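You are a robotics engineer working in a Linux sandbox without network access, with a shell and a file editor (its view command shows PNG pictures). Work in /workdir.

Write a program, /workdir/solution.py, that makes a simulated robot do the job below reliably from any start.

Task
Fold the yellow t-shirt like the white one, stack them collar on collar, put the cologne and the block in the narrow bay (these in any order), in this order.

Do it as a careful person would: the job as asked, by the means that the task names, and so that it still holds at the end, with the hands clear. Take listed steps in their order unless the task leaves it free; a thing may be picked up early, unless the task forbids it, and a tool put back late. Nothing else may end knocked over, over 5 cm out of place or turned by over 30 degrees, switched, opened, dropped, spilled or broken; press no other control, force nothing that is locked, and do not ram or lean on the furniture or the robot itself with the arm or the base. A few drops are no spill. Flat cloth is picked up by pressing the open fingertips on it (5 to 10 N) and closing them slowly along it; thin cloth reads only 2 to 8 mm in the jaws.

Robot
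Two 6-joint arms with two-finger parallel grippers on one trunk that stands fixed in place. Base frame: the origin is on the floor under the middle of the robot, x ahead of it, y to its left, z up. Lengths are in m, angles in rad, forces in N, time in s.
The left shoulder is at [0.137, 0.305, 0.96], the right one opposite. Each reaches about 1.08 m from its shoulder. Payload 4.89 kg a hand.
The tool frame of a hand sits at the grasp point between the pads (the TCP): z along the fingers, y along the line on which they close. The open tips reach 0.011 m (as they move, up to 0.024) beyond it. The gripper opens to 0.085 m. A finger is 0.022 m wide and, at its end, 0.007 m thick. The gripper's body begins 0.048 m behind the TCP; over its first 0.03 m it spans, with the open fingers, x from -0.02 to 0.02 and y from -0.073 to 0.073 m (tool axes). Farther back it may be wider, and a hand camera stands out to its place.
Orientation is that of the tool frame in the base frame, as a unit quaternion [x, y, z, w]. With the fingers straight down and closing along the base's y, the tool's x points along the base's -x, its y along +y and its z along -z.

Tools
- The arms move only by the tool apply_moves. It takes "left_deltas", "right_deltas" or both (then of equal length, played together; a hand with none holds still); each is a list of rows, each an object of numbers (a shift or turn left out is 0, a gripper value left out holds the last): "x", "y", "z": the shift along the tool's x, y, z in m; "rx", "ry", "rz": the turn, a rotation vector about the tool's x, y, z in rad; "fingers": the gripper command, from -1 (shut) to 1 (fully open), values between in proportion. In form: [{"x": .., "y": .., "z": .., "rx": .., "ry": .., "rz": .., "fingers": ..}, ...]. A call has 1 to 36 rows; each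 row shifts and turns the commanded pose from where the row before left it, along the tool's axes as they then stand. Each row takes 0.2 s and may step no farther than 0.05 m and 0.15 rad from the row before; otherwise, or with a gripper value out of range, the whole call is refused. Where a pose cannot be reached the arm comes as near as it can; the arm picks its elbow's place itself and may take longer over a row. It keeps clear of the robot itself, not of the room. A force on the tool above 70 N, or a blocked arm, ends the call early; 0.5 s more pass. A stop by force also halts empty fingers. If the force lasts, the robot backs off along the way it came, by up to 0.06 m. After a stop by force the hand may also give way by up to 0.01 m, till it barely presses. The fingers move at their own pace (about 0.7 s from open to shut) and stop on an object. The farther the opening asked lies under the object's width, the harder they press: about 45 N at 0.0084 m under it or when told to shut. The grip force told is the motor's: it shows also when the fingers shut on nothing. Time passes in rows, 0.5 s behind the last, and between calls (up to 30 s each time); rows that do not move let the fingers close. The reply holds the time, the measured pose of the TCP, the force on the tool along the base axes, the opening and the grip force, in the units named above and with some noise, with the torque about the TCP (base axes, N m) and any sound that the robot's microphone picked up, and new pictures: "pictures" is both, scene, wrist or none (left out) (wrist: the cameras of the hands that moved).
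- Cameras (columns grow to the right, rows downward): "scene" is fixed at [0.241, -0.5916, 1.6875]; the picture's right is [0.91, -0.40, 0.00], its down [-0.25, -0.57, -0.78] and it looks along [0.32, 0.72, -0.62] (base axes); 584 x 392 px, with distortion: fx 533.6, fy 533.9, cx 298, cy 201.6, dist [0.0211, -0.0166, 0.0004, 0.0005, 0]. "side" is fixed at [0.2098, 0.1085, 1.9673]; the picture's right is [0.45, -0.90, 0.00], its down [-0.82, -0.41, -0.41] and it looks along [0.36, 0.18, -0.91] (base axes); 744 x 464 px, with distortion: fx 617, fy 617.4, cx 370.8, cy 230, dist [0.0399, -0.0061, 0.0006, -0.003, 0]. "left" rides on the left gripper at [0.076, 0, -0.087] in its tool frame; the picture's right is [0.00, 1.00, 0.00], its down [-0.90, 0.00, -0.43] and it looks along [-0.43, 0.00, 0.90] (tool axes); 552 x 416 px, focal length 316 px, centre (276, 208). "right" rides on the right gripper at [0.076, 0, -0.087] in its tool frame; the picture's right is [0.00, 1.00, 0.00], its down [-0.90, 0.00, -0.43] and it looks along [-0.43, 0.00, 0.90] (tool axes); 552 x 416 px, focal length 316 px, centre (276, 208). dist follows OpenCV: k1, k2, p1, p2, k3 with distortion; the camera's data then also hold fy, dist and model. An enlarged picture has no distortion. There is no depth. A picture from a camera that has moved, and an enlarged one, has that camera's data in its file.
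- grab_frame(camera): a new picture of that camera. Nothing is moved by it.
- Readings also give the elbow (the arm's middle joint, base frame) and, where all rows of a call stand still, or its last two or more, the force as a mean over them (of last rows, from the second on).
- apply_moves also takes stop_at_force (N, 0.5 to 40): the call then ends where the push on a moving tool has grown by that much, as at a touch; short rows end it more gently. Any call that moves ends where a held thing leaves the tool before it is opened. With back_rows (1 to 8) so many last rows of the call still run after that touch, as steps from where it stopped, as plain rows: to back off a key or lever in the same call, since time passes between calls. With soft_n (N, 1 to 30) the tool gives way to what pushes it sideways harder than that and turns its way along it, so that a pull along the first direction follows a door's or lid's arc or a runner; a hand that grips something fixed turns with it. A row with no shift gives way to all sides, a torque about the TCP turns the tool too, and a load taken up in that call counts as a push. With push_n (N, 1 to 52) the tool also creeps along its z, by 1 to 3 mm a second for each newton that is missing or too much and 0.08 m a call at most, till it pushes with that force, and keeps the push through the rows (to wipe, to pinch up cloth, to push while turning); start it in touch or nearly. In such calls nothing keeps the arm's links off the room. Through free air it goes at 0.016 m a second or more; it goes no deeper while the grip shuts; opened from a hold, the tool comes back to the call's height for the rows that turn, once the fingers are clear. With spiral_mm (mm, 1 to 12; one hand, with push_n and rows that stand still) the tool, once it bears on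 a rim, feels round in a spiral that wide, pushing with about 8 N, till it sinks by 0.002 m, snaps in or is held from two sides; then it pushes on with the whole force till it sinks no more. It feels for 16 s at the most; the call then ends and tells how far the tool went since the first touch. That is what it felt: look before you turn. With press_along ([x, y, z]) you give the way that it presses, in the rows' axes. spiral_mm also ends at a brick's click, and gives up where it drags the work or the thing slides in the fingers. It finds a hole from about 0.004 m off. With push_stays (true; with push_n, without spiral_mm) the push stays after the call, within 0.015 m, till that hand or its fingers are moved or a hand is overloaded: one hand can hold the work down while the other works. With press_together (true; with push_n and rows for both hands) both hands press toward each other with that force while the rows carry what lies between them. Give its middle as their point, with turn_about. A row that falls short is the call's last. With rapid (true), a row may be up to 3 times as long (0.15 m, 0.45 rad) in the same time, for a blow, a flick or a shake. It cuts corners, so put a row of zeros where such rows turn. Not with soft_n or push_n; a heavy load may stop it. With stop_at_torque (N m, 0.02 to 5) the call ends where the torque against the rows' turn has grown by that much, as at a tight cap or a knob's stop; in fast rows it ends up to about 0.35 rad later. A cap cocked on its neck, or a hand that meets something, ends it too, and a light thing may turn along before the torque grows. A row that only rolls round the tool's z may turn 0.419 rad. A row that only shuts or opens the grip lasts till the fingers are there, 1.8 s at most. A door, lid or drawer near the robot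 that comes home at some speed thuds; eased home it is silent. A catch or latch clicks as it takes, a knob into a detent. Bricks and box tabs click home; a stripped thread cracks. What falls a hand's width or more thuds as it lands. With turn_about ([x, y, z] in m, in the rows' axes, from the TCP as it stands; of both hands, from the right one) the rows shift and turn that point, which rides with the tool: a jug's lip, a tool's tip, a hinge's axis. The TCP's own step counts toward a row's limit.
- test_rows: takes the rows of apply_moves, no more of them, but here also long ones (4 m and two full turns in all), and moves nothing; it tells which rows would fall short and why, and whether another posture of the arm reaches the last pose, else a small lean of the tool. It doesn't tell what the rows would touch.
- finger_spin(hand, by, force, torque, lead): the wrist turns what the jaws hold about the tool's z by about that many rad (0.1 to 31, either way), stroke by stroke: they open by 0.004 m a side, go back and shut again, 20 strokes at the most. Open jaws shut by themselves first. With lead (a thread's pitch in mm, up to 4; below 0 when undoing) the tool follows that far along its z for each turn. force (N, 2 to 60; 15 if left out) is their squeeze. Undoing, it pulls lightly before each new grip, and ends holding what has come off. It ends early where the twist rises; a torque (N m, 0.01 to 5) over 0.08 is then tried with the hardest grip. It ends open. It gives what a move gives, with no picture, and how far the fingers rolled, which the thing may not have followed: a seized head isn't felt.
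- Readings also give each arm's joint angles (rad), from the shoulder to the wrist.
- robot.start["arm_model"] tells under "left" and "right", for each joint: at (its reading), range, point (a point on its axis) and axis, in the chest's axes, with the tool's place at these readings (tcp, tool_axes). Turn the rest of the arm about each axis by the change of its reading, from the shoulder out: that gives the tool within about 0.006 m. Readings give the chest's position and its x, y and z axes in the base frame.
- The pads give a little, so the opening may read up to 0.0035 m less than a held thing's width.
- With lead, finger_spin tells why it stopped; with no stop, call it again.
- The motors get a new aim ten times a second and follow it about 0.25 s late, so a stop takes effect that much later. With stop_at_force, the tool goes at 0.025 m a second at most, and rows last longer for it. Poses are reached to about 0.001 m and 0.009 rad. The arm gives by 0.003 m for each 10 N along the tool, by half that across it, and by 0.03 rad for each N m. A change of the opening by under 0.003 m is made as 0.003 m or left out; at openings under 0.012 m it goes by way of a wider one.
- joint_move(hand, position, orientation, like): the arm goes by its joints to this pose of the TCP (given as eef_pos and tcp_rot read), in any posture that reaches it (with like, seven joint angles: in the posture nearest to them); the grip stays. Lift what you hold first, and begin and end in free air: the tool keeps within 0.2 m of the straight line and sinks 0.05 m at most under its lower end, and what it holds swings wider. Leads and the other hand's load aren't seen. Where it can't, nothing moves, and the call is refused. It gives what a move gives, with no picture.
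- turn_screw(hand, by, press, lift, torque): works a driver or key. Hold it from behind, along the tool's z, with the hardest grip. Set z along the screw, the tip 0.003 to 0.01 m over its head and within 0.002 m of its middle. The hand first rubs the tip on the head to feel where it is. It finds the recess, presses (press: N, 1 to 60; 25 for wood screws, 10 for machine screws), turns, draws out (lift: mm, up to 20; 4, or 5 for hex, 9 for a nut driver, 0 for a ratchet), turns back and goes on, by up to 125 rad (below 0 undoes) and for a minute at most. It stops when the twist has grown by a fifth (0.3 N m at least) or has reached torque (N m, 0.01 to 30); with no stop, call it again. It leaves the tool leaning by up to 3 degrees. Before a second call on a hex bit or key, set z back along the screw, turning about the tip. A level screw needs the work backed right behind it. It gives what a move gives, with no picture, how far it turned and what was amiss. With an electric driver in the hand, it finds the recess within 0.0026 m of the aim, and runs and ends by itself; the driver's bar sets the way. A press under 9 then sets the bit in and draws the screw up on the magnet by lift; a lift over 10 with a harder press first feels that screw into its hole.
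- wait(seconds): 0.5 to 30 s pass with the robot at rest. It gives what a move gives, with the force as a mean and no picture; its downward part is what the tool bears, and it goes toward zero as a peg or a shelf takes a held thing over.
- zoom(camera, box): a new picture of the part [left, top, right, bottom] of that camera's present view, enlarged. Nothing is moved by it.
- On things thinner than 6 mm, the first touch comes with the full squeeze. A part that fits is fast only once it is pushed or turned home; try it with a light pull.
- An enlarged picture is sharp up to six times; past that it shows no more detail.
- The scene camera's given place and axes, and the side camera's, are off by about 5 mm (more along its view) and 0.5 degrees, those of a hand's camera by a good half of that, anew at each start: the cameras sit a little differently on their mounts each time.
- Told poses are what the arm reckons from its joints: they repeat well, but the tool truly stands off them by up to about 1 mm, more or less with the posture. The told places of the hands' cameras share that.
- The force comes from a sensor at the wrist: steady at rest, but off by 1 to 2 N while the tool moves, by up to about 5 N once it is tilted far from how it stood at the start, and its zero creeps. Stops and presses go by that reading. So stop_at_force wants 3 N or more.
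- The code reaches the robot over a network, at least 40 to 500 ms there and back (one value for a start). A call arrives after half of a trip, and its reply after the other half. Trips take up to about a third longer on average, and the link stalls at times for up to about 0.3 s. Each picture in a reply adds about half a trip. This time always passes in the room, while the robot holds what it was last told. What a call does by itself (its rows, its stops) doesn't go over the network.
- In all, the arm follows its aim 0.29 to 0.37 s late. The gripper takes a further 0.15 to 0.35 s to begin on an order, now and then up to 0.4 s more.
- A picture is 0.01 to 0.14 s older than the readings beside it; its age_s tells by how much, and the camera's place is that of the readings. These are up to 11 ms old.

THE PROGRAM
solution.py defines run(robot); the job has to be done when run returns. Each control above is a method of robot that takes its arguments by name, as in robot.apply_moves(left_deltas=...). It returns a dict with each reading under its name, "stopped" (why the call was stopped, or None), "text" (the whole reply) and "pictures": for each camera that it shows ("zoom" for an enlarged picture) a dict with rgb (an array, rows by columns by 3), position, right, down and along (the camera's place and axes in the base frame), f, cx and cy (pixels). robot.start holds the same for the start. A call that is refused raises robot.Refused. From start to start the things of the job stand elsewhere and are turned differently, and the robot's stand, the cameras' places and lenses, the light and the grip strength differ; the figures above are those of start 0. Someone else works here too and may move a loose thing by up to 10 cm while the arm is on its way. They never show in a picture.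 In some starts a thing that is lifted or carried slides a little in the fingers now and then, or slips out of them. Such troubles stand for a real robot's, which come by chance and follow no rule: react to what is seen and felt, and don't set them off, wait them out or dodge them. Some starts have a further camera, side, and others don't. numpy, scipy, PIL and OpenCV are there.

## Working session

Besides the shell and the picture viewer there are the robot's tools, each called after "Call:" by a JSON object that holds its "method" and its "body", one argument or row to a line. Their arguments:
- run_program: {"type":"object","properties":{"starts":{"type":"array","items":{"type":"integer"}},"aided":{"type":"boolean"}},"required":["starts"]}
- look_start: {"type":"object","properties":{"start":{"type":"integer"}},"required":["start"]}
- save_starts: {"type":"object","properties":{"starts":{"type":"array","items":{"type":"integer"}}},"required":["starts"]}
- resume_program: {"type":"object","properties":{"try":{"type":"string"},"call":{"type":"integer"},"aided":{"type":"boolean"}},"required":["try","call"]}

Start 0 reads:
clock: 0.0
left_eef_pos: [0.505, 0.5558, 1.0197]
left_tcp_rot: [0.0, 1.0, 0.0, 0.0]
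left_force: [0.0, 0.0, 0.0]
left_wrist_torque: [0.0, 0.0, 0.0]
left_grip_width: 0.0853
left_finger_force: 0.0
left_joint angles: [-0.59, -0.063, 0.0, 1.953, 1.888, 1.571, -0.59]
left_elbow: [0.0409, 0.3989, 1.3839]
right_eef_pos: [0.4417, -0.4537, 1.0933]
right_tcp_rot: [-0.001, 1.0, -0.001, 0.0]
right_force: [0.0, 0.0, 0.0]
right_wrist_torque: [0.0, 0.0, 0.0]
right_grip_width: 0.0853
right_finger_force: 0.0
right_joint angles: [-0.443, -0.316, 0.0, 1.96, 1.646, 1.571, -0.445]
right_elbow: [-0.0561, -0.3569, 1.364]
chest position: [0.0, 0.0001, 0.96]
chest axes: [[1.0, -0.0002, 0.0], [0.0002, 1.0, 0.0], [0.0, 0.0, 1.0]]
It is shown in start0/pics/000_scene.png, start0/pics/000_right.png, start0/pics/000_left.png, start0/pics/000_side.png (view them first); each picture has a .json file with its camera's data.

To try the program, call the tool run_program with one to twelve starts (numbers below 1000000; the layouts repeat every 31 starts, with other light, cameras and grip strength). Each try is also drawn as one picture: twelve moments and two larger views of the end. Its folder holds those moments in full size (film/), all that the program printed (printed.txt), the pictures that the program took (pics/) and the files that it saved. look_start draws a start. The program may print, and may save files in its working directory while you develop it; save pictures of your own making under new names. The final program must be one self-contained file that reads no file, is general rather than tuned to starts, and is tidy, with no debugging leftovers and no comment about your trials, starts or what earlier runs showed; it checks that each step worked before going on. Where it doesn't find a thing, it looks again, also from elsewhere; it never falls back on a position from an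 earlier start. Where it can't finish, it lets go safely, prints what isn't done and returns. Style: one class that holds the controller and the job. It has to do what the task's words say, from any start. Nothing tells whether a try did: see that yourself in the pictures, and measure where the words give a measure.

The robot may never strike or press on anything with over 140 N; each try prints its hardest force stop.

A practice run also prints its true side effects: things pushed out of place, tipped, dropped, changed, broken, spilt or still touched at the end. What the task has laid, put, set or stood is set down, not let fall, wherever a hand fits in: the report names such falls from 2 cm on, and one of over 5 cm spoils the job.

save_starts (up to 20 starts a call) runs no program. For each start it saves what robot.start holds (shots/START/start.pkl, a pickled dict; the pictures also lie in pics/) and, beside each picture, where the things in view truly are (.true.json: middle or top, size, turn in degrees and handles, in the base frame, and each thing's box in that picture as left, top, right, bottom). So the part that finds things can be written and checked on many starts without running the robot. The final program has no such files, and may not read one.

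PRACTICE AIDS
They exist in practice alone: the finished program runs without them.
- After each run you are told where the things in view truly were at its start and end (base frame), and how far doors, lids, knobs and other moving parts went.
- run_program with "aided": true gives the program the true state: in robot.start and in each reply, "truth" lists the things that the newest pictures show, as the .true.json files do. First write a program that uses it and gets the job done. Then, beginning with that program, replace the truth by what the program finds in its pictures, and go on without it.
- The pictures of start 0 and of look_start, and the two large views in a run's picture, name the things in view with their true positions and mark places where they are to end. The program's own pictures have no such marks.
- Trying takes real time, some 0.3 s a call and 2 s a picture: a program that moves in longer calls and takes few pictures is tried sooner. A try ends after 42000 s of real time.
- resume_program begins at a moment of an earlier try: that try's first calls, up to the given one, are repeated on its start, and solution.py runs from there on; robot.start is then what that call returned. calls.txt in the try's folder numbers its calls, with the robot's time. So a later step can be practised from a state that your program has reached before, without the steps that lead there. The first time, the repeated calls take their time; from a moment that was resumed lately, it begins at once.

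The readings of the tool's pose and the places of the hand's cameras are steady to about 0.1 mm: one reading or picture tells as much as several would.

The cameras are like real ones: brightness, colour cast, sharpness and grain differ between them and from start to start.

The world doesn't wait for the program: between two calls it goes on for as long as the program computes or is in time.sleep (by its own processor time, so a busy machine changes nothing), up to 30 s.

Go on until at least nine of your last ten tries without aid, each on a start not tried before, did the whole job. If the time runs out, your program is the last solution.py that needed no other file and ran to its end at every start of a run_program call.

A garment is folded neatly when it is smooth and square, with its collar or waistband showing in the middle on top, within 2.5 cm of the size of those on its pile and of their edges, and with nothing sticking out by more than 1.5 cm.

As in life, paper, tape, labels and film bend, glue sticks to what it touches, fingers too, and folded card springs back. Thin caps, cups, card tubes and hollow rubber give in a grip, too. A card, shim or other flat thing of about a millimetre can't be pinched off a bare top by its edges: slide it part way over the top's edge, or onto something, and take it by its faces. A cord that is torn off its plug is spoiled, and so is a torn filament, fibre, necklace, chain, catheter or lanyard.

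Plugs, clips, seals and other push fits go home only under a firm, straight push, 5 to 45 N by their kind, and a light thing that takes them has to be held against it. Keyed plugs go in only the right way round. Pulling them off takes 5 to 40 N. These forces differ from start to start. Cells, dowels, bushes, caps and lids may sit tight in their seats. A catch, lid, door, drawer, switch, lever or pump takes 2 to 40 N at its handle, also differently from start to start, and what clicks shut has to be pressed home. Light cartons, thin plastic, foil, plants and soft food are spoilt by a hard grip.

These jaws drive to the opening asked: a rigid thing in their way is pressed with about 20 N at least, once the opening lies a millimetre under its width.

```bash
cd /workdir; ls -laR . | head -100; nproc; free -g; python3 -c "import cv2, scipy, numpy; print(cv2.__version__, scipy.__version__, numpy.__version__)"
```

```text
.:
total 16
drwxr-xr-x  4 agent agent 4096 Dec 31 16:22 .
drwxr-xr-x 22 root  root  4096 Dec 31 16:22 ..
drwxr-xr-x  2 agent agent 4096 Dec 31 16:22 pics
drwxr-xr-x  3 agent agent 4096 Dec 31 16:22 start0

./pics:
total 8
drwxr-xr-x 2 agent agent 4096 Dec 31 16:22 .
drwxr-xr-x 4 agent agent 4096 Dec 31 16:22 ..

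./start0:
total 12
drwxr-xr-x 3 agent agent 4096 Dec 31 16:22 .
drwxr-xr-x 4 agent agent 4096 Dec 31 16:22 ..
drwxr-xr-x 2 agent agent 4096 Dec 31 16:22 pics

./start0/pics:
total 1400
drwxr-xr-x 2 agent agent   4096 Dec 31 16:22 .
drwxr-xr-x 3 agent agent   4096 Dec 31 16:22 ..
-rw-r--r-- 1 agent agent    195 Jan  1  1970 000_left.json
-rw-r--r-- 1 agent agent 343228 Jan  1  1970 000_left.png
-rw-r--r-- 1 agent agent    195 Jan  1  1970 000_right.json
-rw-r--r-- 1 agent agent 290270 Jan  1  1970 000_right.png
-rw-r--r-- 1 agent agent    274 Jan  1  1970 000_scene.json
-rw-r--r-- 1 agent agent 344618 Jan  1  1970 000_scene.png
-rw-r--r-- 1 agent agent    276 Jan  1  1970 000_side.json
-rw-r--r-- 1 agent agent 423924 Jan  1  1970 000_side.png
2
               total        used        free      shared  buff/cache   available
Mem:               3           0           3           0           0           3
Swap:              0           0           0
4.12.0 1.16.1 2.3.5
```

View /workdir/start0/pics/000_scene.png

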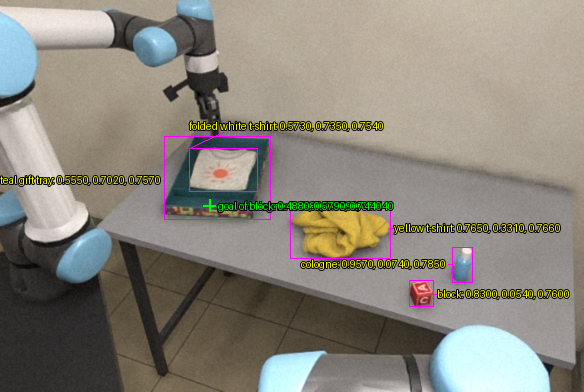

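View /workdir/start0/pics/000_side.png

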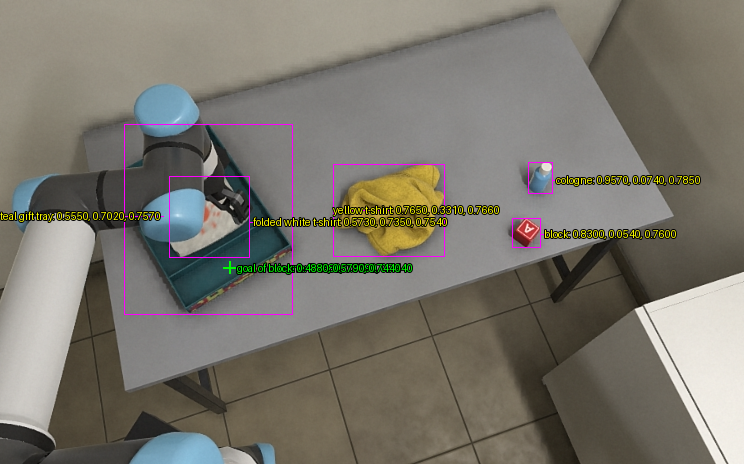

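View /workdir/start0/pics/000_left.png

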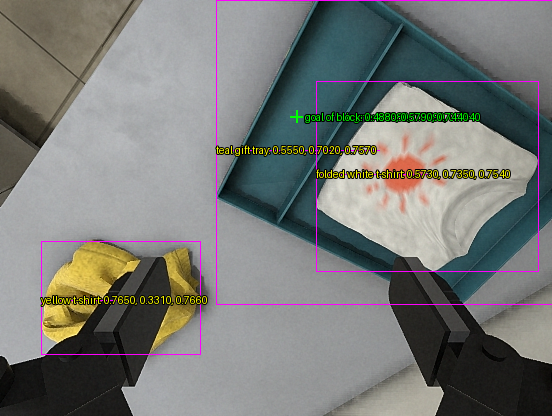

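View /workdir/start0/pics/000_right.png

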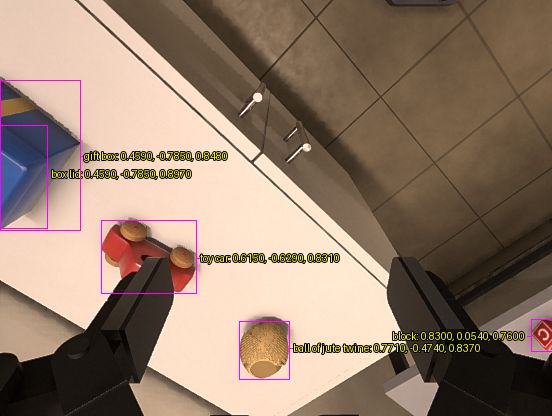

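Call:
{"method": "save_starts", "body": {
  "starts": [0,1,2,3,4,5,6,7,8,9,10,11,12,13,14,15,16,17,18,19]
}}

```text
shots/0: start.pkl, pics/000_scene.true.json, pics/000_right.true.json, pics/000_left.true.json, pics/000_side.true.json
shots/1: start.pkl, pics/000_scene.true.json, pics/000_right.true.json, pics/000_left.true.json, pics/000_side.true.json
shots/2: start.pkl, pics/000_scene.true.json, pics/000_right.true.json, pics/000_left.true.json, pics/000_side.true.json
shots/3: start.pkl, pics/000_scene.true.json, pics/000_right.true.json, pics/000_left.true.json, pics/000_side.true.json
shots/4: start.pkl, pics/000_scene.true.json, pics/000_right.true.json, pics/000_left.true.json, pics/000_side.true.json
shots/5: start.pkl, pics/000_scene.true.json, pics/000_right.true.json, pics/000_left.true.json, pics/000_side.true.json
shots/6: start.pkl, pics/000_scene.true.json, pics/000_right.true.json, pics/000_left.true.json, pics/000_side.true.json
shots/7: start.pkl, pics/000_scene.true.json, pics/000_right.true.json, pics/000_left.true.json, pics/000_side.true.json
shots/8: start.pkl, pics/000_scene.true.json, pics/000_right.true.json, pics/000_left.true.json, pics/000_side.true.json
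shots/9: start.pkl, pics/000_scene.true.json, pics/000_right.true.json, pics/000_left.true.json, pics/000_side.true.json
shots/10: start.pkl, pics/000_scene.true.json, pics/000_right.true.json, pics/000_left.true.json, pics/000_side.true.json
shots/11: start.pkl, pics/000_scene.true.json, pics/000_right.true.json, pics/000_left.true.json, pics/000_side.true.json
shots/12: start.pkl, pics/000_scene.true.json, pics/000_right.true.json, pics/000_left.true.json, pics/000_side.true.json
shots/13: start.pkl, pics/000_scene.true.json, pics/000_right.true.json, pics/000_left.true.json, pics/000_side.true.json
shots/14: start.pkl, pics/000_scene.true.json, pics/000_right.true.json, pics/000_left.true.json, pics/000_side.true.json
shots/15: start.pkl, pics/000_scene.true.json, pics/000_right.true.json, pics/000_left.true.json, pics/000_side.true.json
shots/16: start.pkl, pics/000_scene.true.json, pics/000_right.true.json, pics/000_left.true.json, pics/000_side.true.json
shots/17: start.pkl, pics/000_scene.true.json, pics/000_right.true.json, pics/000_left.true.json, pics/000_side.true.json
shots/18: start.pkl, pics/000_scene.true.json, pics/000_right.true.json, pics/000_left.true.json, pics/000_side.true.json
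shots/19: start.pkl, pics/000_scene.true.json, pics/000_right.true.json, pics/000_left.true.json, pics/000_side.true.json
```

```bash
cd /workdir; cat start0/pics/*.json; pip list 2>/dev/null; which gcc g++ cc clang
```

```text
{"position": [0.4285, 0.5561, 1.1055], "right": [0.0004, 1.0, 0.0012], "down": [0.9035, -0.0008, 0.4287], "along": [0.4287, 0.0009, -0.9035], "f": 316.5, "cx": 276.0, "cy": 208.0, "age_s": 0.033}{"position": [0.3666, -0.4537, 1.1783], "right": [-0.0012, 1.0, -0.0001], "down": [0.9033, 0.0012, 0.429], "along": [0.429, 0.0005, -0.9033], "f": 316.5, "cx": 276.0, "cy": 208.0, "age_s": 0.052}{"position": [0.241, -0.5916, 1.6875], "right": [0.9144, -0.4049, 0.0], "down": [-0.2522, -0.5696, -0.7823], "along": [0.3167, 0.7153, -0.623], "f": 533.6, "cx": 298.0, "cy": 201.6, "fy": 533.9, "dist": [0.0211, -0.0166, 0.0004, 0.0005, 0], "model": "radial", "age_s": 0.07}{"position": [0.2098, 0.1085, 1.9673], "right": [0.4457, -0.8952, 0.0], "down": [-0.8179, -0.4072, -0.4065], "along": [0.3639, 0.1812, -0.9137], "f": 617.0, "cx": 370.8, "cy": 230.0, "fy": 617.4, "dist": [0.0399, -0.0061, 0.0006, -0.003, 0], "model": "radial", "age_s": 0.085}which: no gcc in (/usr/local/sbin:/usr/local/bin:/usr/sbin:/usr/bin:/sbin:/bin)
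which: no g++ in (/usr/local/sbin:/usr/local/bin:/usr/sbin:/usr/bin:/sbin:/bin)
which: no cc in (/usr/local/sbin:/usr/local/bin:/usr/sbin:/usr/bin:/sbin:/bin)
which: no clang in (/usr/local/sbin:/usr/local/bin:/usr/sbin:/usr/bin:/sbin:/bin)
```

Call:
{"method": "save_starts", "body": {
  "starts": [20,21,22,23,24,25,26,27,28,29,30,31,32,62]
}}

```text
shots/20: start.pkl, pics/000_scene.true.json, pics/000_right.true.json, pics/000_left.true.json, pics/000_side.true.json
shots/21: start.pkl, pics/000_scene.true.json, pics/000_right.true.json, pics/000_left.true.json, pics/000_side.true.json
shots/22: start.pkl, pics/000_scene.true.json, pics/000_right.true.json, pics/000_left.true.json, pics/000_side.true.json
shots/23: start.pkl, pics/000_scene.true.json, pics/000_right.true.json, pics/000_left.true.json, pics/000_side.true.json
shots/24: start.pkl, pics/000_scene.true.json, pics/000_right.true.json, pics/000_left.true.json, pics/000_side.true.json
shots/25: start.pkl, pics/000_scene.true.json, pics/000_right.true.json, pics/000_left.true.json, pics/000_side.true.json
shots/26: start.pkl, pics/000_scene.true.json, pics/000_right.true.json, pics/000_left.true.json, pics/000_side.true.json
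shots/27: start.pkl, pics/000_scene.true.json, pics/000_right.true.json, pics/000_left.true.json, pics/000_side.true.json
shots/28: start.pkl, pics/000_scene.true.json, pics/000_right.true.json, pics/000_left.true.json, pics/000_side.true.json
shots/29: start.pkl, pics/000_scene.true.json, pics/000_right.true.json, pics/000_left.true.json, pics/000_side.true.json
shots/30: start.pkl, pics/000_scene.true.json, pics/000_right.true.json, pics/000_left.true.json, pics/000_side.true.json
shots/31: start.pkl, pics/000_scene.true.json, pics/000_right.true.json, pics/000_left.true.json, pics/000_side.true.json
shots/32: start.pkl, pics/000_scene.true.json, pics/000_right.true.json, pics/000_left.true.json, pics/000_side.true.json
shots/62: start.pkl, pics/000_scene.true.json, pics/000_right.true.json, pics/000_left.true.json, pics/000_side.true.json
```

```bash
cd /workdir; ls shots/0 shots/0/pics; python3 -c "
import pickle
s=pickle.load(open('shots/0/start.pkl','rb'))
for k,v in s.items():
    if k=='pictures':
        for c,p in v.items(): print(c,{a:(b if a!='rgb' else b.shape) for a,b in p.items()})
    else: print(k,':',v)
"; cat shots/0/pics/000_scene.true.json; echo; cat shots/0/pics/000_right.true.json; python3 -V; python3 -c "help('modules')" 2>/dev/null | head -120
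```

```text
shots/0:
pics
start.pkl

shots/0/pics:
000_left.json
000_left.png
000_left.true.json
000_right.json
000_right.png
000_right.true.json
000_scene.json
000_scene.png
000_scene.true.json
000_side.json
000_side.png
000_side.true.json
stopped : None
text : clock: 0.0
left_eef_pos: [0.505, 0.5558, 1.0197]
left_tcp_rot: [0.0, 1.0, 0.0, 0.0]
left_force: [0.0, 0.0, 0.0]
left_wrist_torque: [0.0, 0.0, 0.0]
left_grip_width: 0.0853
left_finger_force: 0.0
left_joint angles: [-0.59, -0.063, 0.0, 1.953, 1.888, 1.571, -0.59]
left_elbow: [0.0409, 0.3989, 1.3839]
right_eef_pos: [0.4417, -0.4537, 1.0933]
right_tcp_rot: [-0.001, 1.0, -0.001, 0.0]
right_force: [0.0, 0.0, 0.0]
right_wrist_torque: [0.0, 0.0, 0.0]
right_grip_width: 0.0853
right_finger_force: 0.0
right_joint angles: [-0.443, -0.316, 0.0, 1.96, 1.646, 1.571, -0.445]
right_elbow: [-0.0561, -0.3569, 1.364]
chest position: [0.0, 0.0001, 0.96]
chest axes: [[1.0, -0.0002, 0.0], [0.0002, 1.0, 0.0], [0.0, 0.0, 1.0]]
clock : 0.0
left_eef_pos : [0.505, 0.5558, 1.0197]
left_tcp_rot : [0.0, 1.0, 0.0, 0.0]
left_force : [0.0, 0.0, 0.0]
left_wrist_torque : [0.0, 0.0, 0.0]
left_grip_width : 0.0853
left_finger_force : 0.0
left_joint angles : [-0.59, -0.063, 0.0, 1.953, 1.888, 1.571, -0.59]
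left_elbow : [0.0409, 0.3989, 1.3839]
right_eef_pos : [0.4417, -0.4537, 1.0933]
right_tcp_rot : [-0.001, 1.0, -0.001, 0.0]
right_force : [0.0, 0.0, 0.0]
right_wrist_torque : [0.0, 0.0, 0.0]
right_grip_width : 0.0853
right_finger_force : 0.0
right_joint angles : [-0.443, -0.316, 0.0, 1.96, 1.646, 1.571, -0.445]
right_elbow : [-0.0561, -0.3569, 1.364]
chest position : [0.0, 0.0001, 0.96]
chest axes : [[1.0, -0.0002, 0.0], [0.0002, 1.0, 0.0], [0.0, 0.0, 1.0]]
scene {'position': array([ 0.241 , -0.5916,  1.6875]), 'right': array([ 0.9144, -0.4049,  0.    ]), 'down': array([-0.2522, -0.5696, -0.7823]), 'along': array([ 0.3167,  0.7153, -0.623 ]), 'f': 533.6, 'cx': 298.0, 'cy': 201.6, 'fy': 533.9, 'dist': array([ 0.0211, -0.0166,  0.0004,  0.0005,  0.    ]), 'model': 'radial', 'age_s': 0.07, 'rgb': (392, 584, 3)}
right {'position': array([ 0.3666, -0.4537,  1.1783]), 'right': array([-1.2e-03,  1.0e+00, -1.0e-04]), 'down': array([0.9033, 0.0012, 0.429 ]), 'along': array([ 4.290e-01,  5.000e-04, -9.033e-01]), 'f': 316.5, 'cx': 276.0, 'cy': 208.0, 'age_s': 0.052, 'rgb': (416, 552, 3)}
left {'position': array([0.4285, 0.5561, 1.1055]), 'right': array([4.0e-04, 1.0e+00, 1.2e-03]), 'down': array([ 9.035e-01, -8.000e-04,  4.287e-01]), 'along': array([ 4.287e-01,  9.000e-04, -9.035e-01]), 'f': 316.5, 'cx': 276.0, 'cy': 208.0, 'age_s': 0.033, 'rgb': (416, 552, 3)}
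side {'position': array([0.2098, 0.1085, 1.9673]), 'right': array([ 0.4457, -0.8952,  0.    ]), 'down': array([-0.8179, -0.4072, -0.4065]), 'along': array([ 0.3639,  0.1812, -0.9137]), 'f': 617.0, 'cx': 370.8, 'cy': 230.0, 'fy': 617.4, 'dist': array([ 0.0399, -0.0061,  0.0006, -0.003 ,  0.    ]), 'model': 'radial', 'age_s': 0.085, 'rgb': (464, 744, 3)}
arm_model : {'left': {'at': [-0.58905, -0.0637, 0.0, 1.95233, 1.8888, 1.57062, -0.5894], 'range': [[-2.96706, 2.96706], [-1.65806, 1.95477], [0.0, 0.0], [0.03491, 2.86234], [-1.15192, 4.76475], [-2.96706, 2.96706], [-3.05433, 3.05433]], 'point': [[0.06, 0.42, 0.0], [0.1367, 0.3053, 0.0], [0.1367, 0.3053, 0.0], [0.0414, 0.3992, 0.4241], [0.351, 0.606, 0.3016], [0.4216, 0.5004, 0.3016], [0.5047, 0.556, 0.2016]], 'axis': [[0.0, 0.0, -1.0], [-0.5556, 0.8315, 0.0], [0.0, 0.0, 0.0], [-0.5556, 0.8315, 0.0], [0.5556, -0.8315, 0.0], [0.8315, 0.5556, 0.0001], [-0.0002, 0.0, 1.0]], 'slides': [False, False, False, False, False, False, False], 'tcp': [0.5048, 0.556, 0.0596], 'tool_axes': [[-1.0, 0.0003, -0.0002], [0.0003, 1.0, 0.0], [0.0002, 0.0, -1.0]]}, 'right': {'at': [-0.44384, -0.31538, 0.0, 1.96018, 1.64585, 1.57167, -0.44523], 'range': [[-2.96706, 2.96706], [-1.65806, 1.95477], [0.0, 0.0], [0.03491, 2.86234], [-1.15192, 4.76475], [-2.96706, 2.96706], [-3.05433, 3.05433]], 'point': [[0.06, -0.42, 0.0], [0.1193, -0.2954, 0.0], [0.1193, -0.2954, 0.0], [-0.056, -0.3571, 0.404], [0.297, -0.5249, 0.375], [0.3516, -0.4102, 0.375], [0.4419, -0.4533, 0.2751]], 'axis': [[0.0, 0.0, 1.0], [0.4294, 0.9031, 0.0], [0.0, 0.0, 0.0], [0.4294, 0.9031, 0.0], [-0.4294, -0.9031, 0.0], [-0.9031, 0.4294, -0.0009], [0.0005, -0.0012, -1.0]], 'slides': [False, False, False, False, False, False, False], 'tcp': [0.442, -0.4535, 0.1331], 'tool_axes': [[-1.0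, -0.0014, -0.0005], [-0.0014, 1.0, -0.0012], [0.0005, -0.0012, -1.0]]}}
{"time_s": 0.0, "things": [{"name": "yellow t-shirt", "centre": [0.765, 0.331, 0.766], "corners": [[0.65, 0.309, 0.745], [0.748, 0.232, 0.771], [0.896, 0.299, 0.747], [0.742, 0.444, 0.748]], "top_z": 0.813, "own_corners": [[0.784, 0.334, 0.741], [0.726, 0.368, 0.741], [0.69, 0.389, 0.745], [0.858, 0.299, 0.741]], "lies_open": 0.24, "neck": [0.709, 0.432, 0.741], "box": [290, 201, 390, 258]}, {"name": "cologne", "centre": [0.957, 0.074, 0.785], "size": [0.036, 0.036, 0.09], "yaw": 121.0, "tilt": 0, "foot_top_z": [0.74, 0.83], "box": [452, 247, 472, 282]}, {"name": "narrow bay", "top": [0.488, 0.579, 0.744], "size": [0.076, 0.24], "yaw": 61.0}, {"name": "block", "centre": [0.83, 0.054, 0.76], "size": [0.04, 0.04, 0.04], "yaw": 76.0, "tilt": 0, "foot_top_z": [0.74, 0.78], "box": [409, 280, 433, 306]}, {"name": "teal gift tray", "centre": [0.555, 0.702, 0.757], "size": [0.246, 0.362, 0.034], "yaw": -29.0, "tilt": 0, "foot_top_z": [0.74, 0.774], "box": [164, 136, 270, 219]}, {"name": "folded white t-shirt", "centre": [0.573, 0.735, 0.754], "size": [0.189, 0.229, 0.021], "yaw": -29.0, "tilt": 0, "foot_top_z": [0.744, 0.765], "box": [189, 148, 257, 191]}, {"name": "toy car", "centre": [0.615, -0.629, 0.831], "size": [0.125, 0.062, 0.062], "yaw": -126.0, "tilt": 0, "foot_top_z": [0.8, 0.862]}, {"name": "box lid", "centre": [0.459, -0.785, 0.897], "size": [0.139, 0.139, 0.052], "yaw": -135.0, "tilt": 0, "foot_top_z": [0.871, 0.923]}, {"name": "ball of jute twine", "centre": [0.771, -0.474, 0.837], "size": [0.077, 0.077, 0.074], "yaw": -117.0, "tilt": 0, "foot_top_z": [0.8, 0.874]}, {"name": "gift box", "centre": [0.459, -0.785, 0.848], "size": [0.131, 0.131, 0.097], "yaw": -135.0, "tilt": 0, "foot_top_z": [0.8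, 0.897]}]}
{"time_s": 0.0, "things": [{"name": "yellow t-shirt", "centre": [0.765, 0.331, 0.766], "corners": [[0.65, 0.309, 0.745], [0.748, 0.232, 0.771], [0.896, 0.299, 0.747], [0.742, 0.444, 0.748]], "top_z": 0.813, "own_corners": [[0.784, 0.334, 0.741], [0.726, 0.368, 0.741], [0.69, 0.389, 0.745], [0.858, 0.299, 0.741]], "lies_open": 0.24, "neck": [0.709, 0.432, 0.741]}, {"name": "cologne", "centre": [0.957, 0.074, 0.785], "size": [0.036, 0.036, 0.09], "yaw": 121.0, "tilt": 0, "foot_top_z": [0.74, 0.83]}, {"name": "narrow bay", "top": [0.488, 0.579, 0.744], "size": [0.076, 0.24], "yaw": 61.0}, {"name": "block", "centre": [0.83, 0.054, 0.76], "size": [0.04, 0.04, 0.04], "yaw": 76.0, "tilt": 0, "foot_top_z": [0.74, 0.78], "box": [531, 319, 552, 351]}, {"name": "teal gift tray", "centre": [0.555, 0.702, 0.757], "size": [0.246, 0.362, 0.034], "yaw": -29.0, "tilt": 0, "foot_top_z": [0.74, 0.774]}, {"name": "folded white t-shirt", "centre": [0.573, 0.735, 0.754], "size": [0.189, 0.229, 0.021], "yaw": -29.0, "tilt": 0, "foot_top_z": [0.744, 0.765]}, {"name": "toy car", "centre": [0.615, -0.629, 0.831], "size": [0.125, 0.062, 0.062], "yaw": -126.0, "tilt": 0, "foot_top_z": [0.8, 0.862], "box": [101, 220, 196, 293]}, {"name": "box lid", "centre": [0.459, -0.785, 0.897], "size": [0.139, 0.139, 0.052], "yaw": -135.0, "tilt": 0, "foot_top_z": [0.871, 0.923], "box": [0, 125, 47, 228]}, {"name": "ball of jute twine", "centre": [0.771, -0.474, 0.837], "size": [0.077, 0.077, 0.074], "yaw": -117.0, "tilt": 0, "foot_top_z": [0.8, 0.874], "box": [239, 321, 289, 379]}, {"name": "gift box", "centre": [0.459, -0.785, 0.848], "size": [0.131, 0.131, 0.097], "yaw": -135.0, "tilt": 0, "foot_top_z": [0.8, 0.897], "box": [0, 80, 80, 230]}]}Python 3.13.15

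Please wait a moment while I gather a list of all available modules...

OpenGL              _stat               fcntl               readline
PIL                 _statistics         filecmp             reprlib
__future__          _string             fileinput           resource
__hello__           _strptime           fnmatch             rlcompleter
__phello__          _struct             fractions           robot_link
_abc                _suggestions        fsspec              runpy
_aix_support        _symtable           ftplib              sched
_android_support    _sysconfig          functools           scipy
_apple_support      _sysconfigdata__linux_x86_64-linux-gnu gc                  secrets
_ast                _testbuffer         genericpath         select
_asyncio            _testcapi           getopt              selectors
_bisect             _testclinic         getpass             shelve
_blake2             _testclinic_limited gettext             shlex
_bz2                _testexternalinspection glfw                shutil
_codecs             _testimportmultiple glob                signal
_codecs_cn          _testinternalcapi   graphlib            site
_codecs_hk          _testlimitedcapi    grp                 smtplib
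_codecs_iso2022     _testmultiphase     gzip                socket
_codecs_jp          _testsinglephase    hashlib             socketserver
_codecs_kr          _thread             heapq               sqlite3
_codecs_tw          _threading_local    hmac                sre_compile
_collections        _tokenize           html                sre_constants
_collections_abc    _tracemalloc        http                sre_parse
_colorize           _typing             idlelib             ssl
_compat_pickle      _uuid               imaplib             stat
_compression        _warnings           importlib           statistics
_contextvars        _weakref            importlib_resources string
_csv                _weakrefset         inspect             stringprep
_ctypes             _xxtestfuzz         io                  struct
_ctypes_test        _zoneinfo           ipaddress           subprocess
_curses             abc                 itertools           symtable
_curses_panel       absl                json                sys
_datetime           antigravity         keyword             sysconfig
_dbm                argparse            linecache           syslog
_decimal            array               locale              tabnanny
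_elementtree        ast                 logging             tarfile
_functools          asyncio             lzma                tempfile
_gdbm               atexit              mailbox             termios
_hashlib            base64              marshal             test
_heapq              bdb                 math                textwrap
_imp                binascii            mimetypes           this
_interpchannels     bisect              mmap                threading
_interpqueues       builtins            modulefinder        time
_interpreters       bz2                 mujoco              timeit
_io                 cProfile            multiprocessing     tkinter
_ios_support        calendar            netrc               token
_json               cmath               ntpath              tokenize
_locale             cmd                 nturl2path          tomllib
_lsprof             code                numbers             trace
_lzma               codecs              numpy               traceback
_markupbase         codeop              opcode              tracemalloc
_md5                collections         operator            tty
_multibytecodec     colorsys            optparse            turtle
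_multiprocessing    compileall          os                  turtledemo
_opcode             concurrent          pathlib             types
_opcode_metadata    configparser        pdb                 typing
_operator           contextlib          pickle              typing_extensions
_osx_support        contextvars         pickletools         unicodedata
_pickle             copy                pkgutil             unittest
_posixshmem         copyreg             platform            urllib
_posixsubprocess    csv                 plistlib            uuid
_py_abc             ctypes              poplib              venv
_pydatetime         curses              posix               warnings
_pydecimal          cv2                 posixpath           wave
_pyio               dataclasses         pprint              weakref
_pylong             datetime            profile             webbrowser
_pyrepl             dbm                 pstats              wsgiref
_queue              decimal             pty                 xml
_random             difflib             pwd                 xmlrpc
_sha1               dis                 py_compile          xxlimited
_sha2               doctest             pyclbr              xxlimited_35
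_sha3               email               pydoc               xxsubtype
_signal             encodings           pydoc_data          zipapp
_sitebuiltins       ensurepip           pyexpat             zipfile
_socket             enum                queue               zipimport
_sqlite3            errno               quopri              zipp
_sre                etils               random              zlib
_ssl                faulthandler        re                  zoneinfo

Enter any module name to get more help.  Or, type "modules spam" to search
for modules whose name or summary contain the string "spam".
```

```bash
cd /workdir; mkdir -p dev view; cat > dev/sheet.py <<'E'
import cv2, numpy as np, sys
def sheet(files, out, cols=3, w=None, labels=None):
    ims=[]
    for i,f in enumerate(files):
        im=cv2.imread(f) if isinstance(f,str) else f.copy()
        if im is None: im=np.zeros((300,400,3),np.uint8)
        if w: im=cv2.resize(im,(w,int(im.shape[0]*w/im.shape[1])),interpolation=cv2.INTER_AREA if w<im.shape[1] else cv2.INTER_CUBIC)
        lab=labels[i] if labels else (f.split('/')[-1] if isinstance(f,str) else str(i))
        cv2.putText(im,str(lab),(4,16),0,0.5,(0,0,0),3); cv2.putText(im,str(lab),(4,16),0,0.5,(255,255,255),1)
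        ims.append(im)
    H=max(i.shape[0] for i in ims); W=max(i.shape[1] for i in ims)
    rows=(len(ims)+cols-1)//cols
    S=np.zeros((rows*H,cols*W,3),np.uint8)
    for k,im in enumerate(ims):
        r,c=divmod(k,cols); S[r*H:r*H+im.shape[0],c*W:c*W+im.shape[1]]=im
    cv2.imwrite(out,S)
if __name__=='__main__':
    sheet(sys.argv[4:],sys.argv[1],int(sys.argv[2]),int(sys.argv[3]) or None)
E
python3 -c "
import sys; sys.path.insert(0,'dev')
from sheet import sheet
sheet([f'shots/{i}/pics/000_scene.png' for i in range(16)],'view/a.png',4,480,list(range(16)))
sheet([f'shots/{i}/pics/000_scene.png' for i in range(16,32)],'view/b.png',4,480,list(range(16,32)))
"
python3 -c "
import json,pickle
for i in list(range(33))+[62]:
    t=json.load(open(f'shots/{i}/pics/000_scene.true.json'))['things']
    s=pickle.load(open(f'shots/{i}/start.pkl','rb'))
    print(i, list(s['pictures']), s['chest position'])
    for o in t:
        if o['name']=='yellow t-shirt' or 't-shirt' in o['name'] and 'folded' not in o['name']: print('   ',o['name'],o['centre'],o['lies_open'],o['top_z'])
        elif o['name'] in('cologne','block','narrow bay') or 'tray' in o['name'] or 'folded' in o['name']: print('   ',o['name'],o.get('centre',o.get('top')),o['size'],o['yaw'])
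    print('    other:',[o['name'] for o in t if not(o['name'] in('cologne','block','narrow bay') or 'tray' in o['name'] or 'shirt' in o['name'])])
" | head -120
```

```text
0 ['scene', 'right', 'left', 'side'] [0.0, 0.0001, 0.96]
    yellow t-shirt [0.765, 0.331, 0.766] 0.24 0.813
    cologne [0.957, 0.074, 0.785] [0.036, 0.036, 0.09] 121.0
    narrow bay [0.488, 0.579, 0.744] [0.076, 0.24] 61.0
    block [0.83, 0.054, 0.76] [0.04, 0.04, 0.04] 76.0
    teal gift tray [0.555, 0.702, 0.757] [0.246, 0.362, 0.034] -29.0
    folded white t-shirt [0.573, 0.735, 0.754] [0.189, 0.229, 0.021] -29.0
    other: ['toy car', 'box lid', 'ball of jute twine', 'gift box']
1 ['scene', 'right', 'left', 'side'] [0.0, 0.0001, 0.96]
    yellow t-shirt [0.727, 0.442, 0.766] 0.24 0.813
    cologne [0.762, 0.131, 0.785] [0.036, 0.036, 0.09] -74.0
    narrow bay [0.327, 0.565, 0.744] [0.076, 0.24] 47.0
    block [0.852, 0.305, 0.76] [0.04, 0.04, 0.04] 10.0
    folded white t-shirt [0.448, 0.695, 0.754] [0.189, 0.229, 0.021] -43.0
    teal gift tray [0.423, 0.667, 0.757] [0.246, 0.362, 0.034] -43.0
    other: ['toy car', 'box lid', 'ball of jute twine', 'gift box']
2 ['scene', 'right', 'left', 'side'] [0.0, -0.0002, 0.9599]
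    yellow t-shirt [0.8, -0.295, 0.766] 0.24 0.813
    cologne [0.903, -0.535, 0.785] [0.036, 0.036, 0.09] -105.0
    narrow bay [0.58, -0.099, 0.744] [0.076, 0.24] 64.0
    block [1.014, -0.369, 0.76] [0.04, 0.04, 0.04] 32.0
    folded white t-shirt [0.659, 0.06, 0.754] [0.189, 0.229, 0.021] -26.0
    teal gift tray [0.642, 0.026, 0.757] [0.246, 0.362, 0.034] -26.0
    other: []
3 ['scene', 'right', 'left', 'side'] [0.0001, -0.0, 0.9601]
    yellow t-shirt [0.656, 0.36, 0.766] 0.24 0.813
    cologne [0.712, 0.202, 0.785] [0.036, 0.036, 0.09] 88.0
    narrow bay [0.32, 0.626, 0.744] [0.076, 0.24] 39.0
    block [0.86, 0.076, 0.76] [0.04, 0.04, 0.04] 57.0
    teal gift tray [0.429, 0.713, 0.757] [0.246, 0.362, 0.034] -51.0
    folded white t-shirt [0.458, 0.737, 0.754] [0.189, 0.229, 0.021] -51.0
    other: ['toy car', 'ball of jute twine', 'box lid', 'gift box']
4 ['scene', 'right', 'left', 'side'] [0.0001, 0.0, 0.96]
    yellow t-shirt [0.735, -0.361, 0.766] 0.24 0.813
    cologne [0.953, -0.48, 0.785] [0.036, 0.036, 0.09] 9.0
    narrow bay [0.639, 0.096, 0.744] [0.076, 0.24] -4.0
    block [0.678, -0.736, 0.76] [0.04, 0.04, 0.04] -150.0
    teal gift tray [0.779, 0.087, 0.757] [0.246, 0.362, 0.034] -94.0
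    folded white t-shirt [0.817, 0.085, 0.754] [0.189, 0.229, 0.021] -94.0
    other: []
5 ['scene', 'right', 'left', 'side'] [0.0001, -0.0001, 0.9602]
    yellow t-shirt [0.716, 0.385, 0.766] 0.24 0.813
    cologne [0.727, 0.227, 0.785] [0.036, 0.036, 0.09] 76.0
    narrow bay [0.447, 0.635, 0.744] [0.076, 0.24] 59.0
    block [0.84, 0.237, 0.76] [0.04, 0.04, 0.04] 114.0
    teal gift tray [0.518, 0.756, 0.757] [0.246, 0.362, 0.034] -31.0
    folded white t-shirt [0.537, 0.789, 0.754] [0.189, 0.229, 0.021] -31.0
    other: []
6 ['scene', 'right', 'left', 'side'] [-0.0001, 0.0001, 0.96]
    yellow t-shirt [0.803, -0.299, 0.766] 0.24 0.813
    cologne [0.855, -0.52, 0.785] [0.036, 0.036, 0.09] -45.0
    narrow bay [0.653, 0.126, 0.744] [0.076, 0.24] -1.0
    block [0.898, -0.608, 0.76] [0.04, 0.04, 0.04] -113.0
    teal gift tray [0.793, 0.124, 0.757] [0.246, 0.362, 0.034] -91.0
    folded white t-shirt [0.83, 0.124, 0.754] [0.189, 0.229, 0.021] -91.0
    other: ['ball of jute twine']
7 ['scene', 'right', 'left', 'side'] [-0.0002, -0.0001, 0.96]
    yellow t-shirt [0.812, 0.408, 0.766] 0.24 0.813
    cologne [0.958, 0.132, 0.785] [0.036, 0.036, 0.09] -160.0
    narrow bay [0.362, 0.603, 0.744] [0.076, 0.24] 43.0
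    block [0.849, 0.252, 0.76] [0.04, 0.04, 0.04] 152.0
    teal gift tray [0.464, 0.699, 0.757] [0.246, 0.362, 0.034] -47.0
    folded white t-shirt [0.491, 0.725, 0.754] [0.189, 0.229, 0.021] -47.0
    other: ['toy car', 'box lid', 'gift box', 'ball of jute twine']
8 ['scene', 'right', 'left', 'side'] [-0.0, 0.0001, 0.96]
    yellow t-shirt [0.721, 0.463, 0.766] 0.24 0.813
    cologne [0.811, 0.172, 0.785] [0.036, 0.036, 0.09] -75.0
    narrow bay [0.354, 0.591, 0.744] [0.076, 0.24] 54.0
    block [0.906, 0.237, 0.76] [0.04, 0.04, 0.04] -178.0
    teal gift tray [0.437, 0.704, 0.757] [0.246, 0.362, 0.034] -36.0
    folded white t-shirt [0.459, 0.734, 0.754] [0.189, 0.229, 0.021] -36.0
    other: ['toy car', 'box lid', 'ball of jute twine', 'gift box']
9 ['scene', 'right', 'left', 'side'] [0.0, 0.0, 0.96]
    yellow t-shirt [0.839, -0.382, 0.766] 0.24 0.813
    cologne [1.01, -0.535, 0.785] [0.036, 0.036, 0.09] -94.0
    narrow bay [0.462, -0.187, 0.744] [0.076, 0.24] 52.0
    block [0.901, -0.519, 0.76] [0.04, 0.04, 0.04] -46.0
    folded white t-shirt [0.57, -0.046, 0.754] [0.189, 0.229, 0.021] -38.0
    teal gift tray [0.547, -0.075, 0.757] [0.246, 0.362, 0.034] -38.0
    other: []
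10 ['scene', 'right', 'left', 'side'] [-0.0, 0.0001, 0.9599]
    yellow t-shirt [0.81, 0.45, 0.766] 0.24 0.813
    cologne [0.864, 0.328, 0.785] [0.036, 0.036, 0.09] -13.0
    narrow bay [0.501, 0.581, 0.744] [0.076, 0.24] 60.0
    block [0.97, 0.199, 0.76] [0.04, 0.04, 0.04] 83.0
    teal gift tray [0.571, 0.702, 0.757] [0.246, 0.362, 0.034] -30.0
    folded white t-shirt [0.59, 0.735, 0.754] [0.189, 0.229, 0.021] -30.0
    other: []
11 ['scene', 'right', 'left', 'side'] [0.0001, 0.0001, 0.9601]
    yellow t-shirt [0.842, -0.241, 0.766] 0.24 0.813
    cologne [0.953, -0.435, 0.785] [0.036, 0.036, 0.09] 93.0
    narrow bay [0.584, -0.085, 0.744] [0.076, 0.24] 55.0
    block [1.069, -0.543, 0.76] [0.04, 0.04, 0.04] -117.0
    teal gift tray [0.664, 0.03, 0.757] [0.246, 0.362, 0.034] -35.0
    folded white t-shirt [0.685, 0.061, 0.754] [0.189, 0.229, 0.021] -35.0
    other: []
12 ['scene', 'right', 'left', 'side'] [0.0, -0.0001, 0.96]
    yellow t-shirt [0.754, -0.282, 0.766] 0.24 0.813
    cologne [0.812, -0.451, 0.785] [0.036, 0.036, 0.09] -12.0
    narrow bay [0.48, -0.101, 0.744] [0.076, 0.24] 60.0
    block [1.016, -0.53, 0.76] [0.04, 0.04, 0.04] 67.0
    folded white t-shirt [0.568, 0.054, 0.754] [0.189, 0.229, 0.021] -30.0
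    teal gift tray [0.549, 0.021, 0.757] [0.246, 0.362, 0.034] -30.0
    other: []
13 ['scene', 'right', 'left', 'side'] [0.0, -0.0, 0.9599]
    yellow t-shirt [0.855, 0.421, 0.766] 0.24 0.813
    cologne [0.963, 0.342, 0.785] [0.036, 0.036, 0.09] -113.0
    narrow bay [0.444, 0.519, 0.744] [0.076, 0.24] 42.0
    block [0.998, 0.259, 0.76] [0.04, 0.04, 0.04] -63.0
    teal gift tray [0.547, 0.613, 0.757] [0.246, 0.362, 0.034] -48.0
    folded white t-shirt [0.575, 0.639, 0.754] [0.189, 0.229, 0.021] -48.0
    other: []
14 ['scene', 'right', 'left', 'side'] [0.0001, 0.0001, 0.9601]
    yellow t-shirt [0.81, 0.436, 0.766] 0.24 0.813
    cologne [0.786, 0.181, 0.785] [0.036, 0.036, 0.09] -117.0
    narrow bay [0.453, 0.518, 0.744] [0.076, 0.24] 50.0
    block [0.963, 0.098, 0.76] [0.04, 0.04, 0.04] 171.0
    teal gift tray [0.543, 0.626, 0.757] [0.246, 0.362, 0.034] -40.0
    folded white t-shirt [0.567, 0.654, 0.754] [0.189, 0.229, 0.021] -40.0
    other: ['toy car', 'box lid', 'gift box', 'ball of jute twine']Exception ignored on flushing sys.stdout:
BrokenPipeError: [Errno 32] Broken pipe
```

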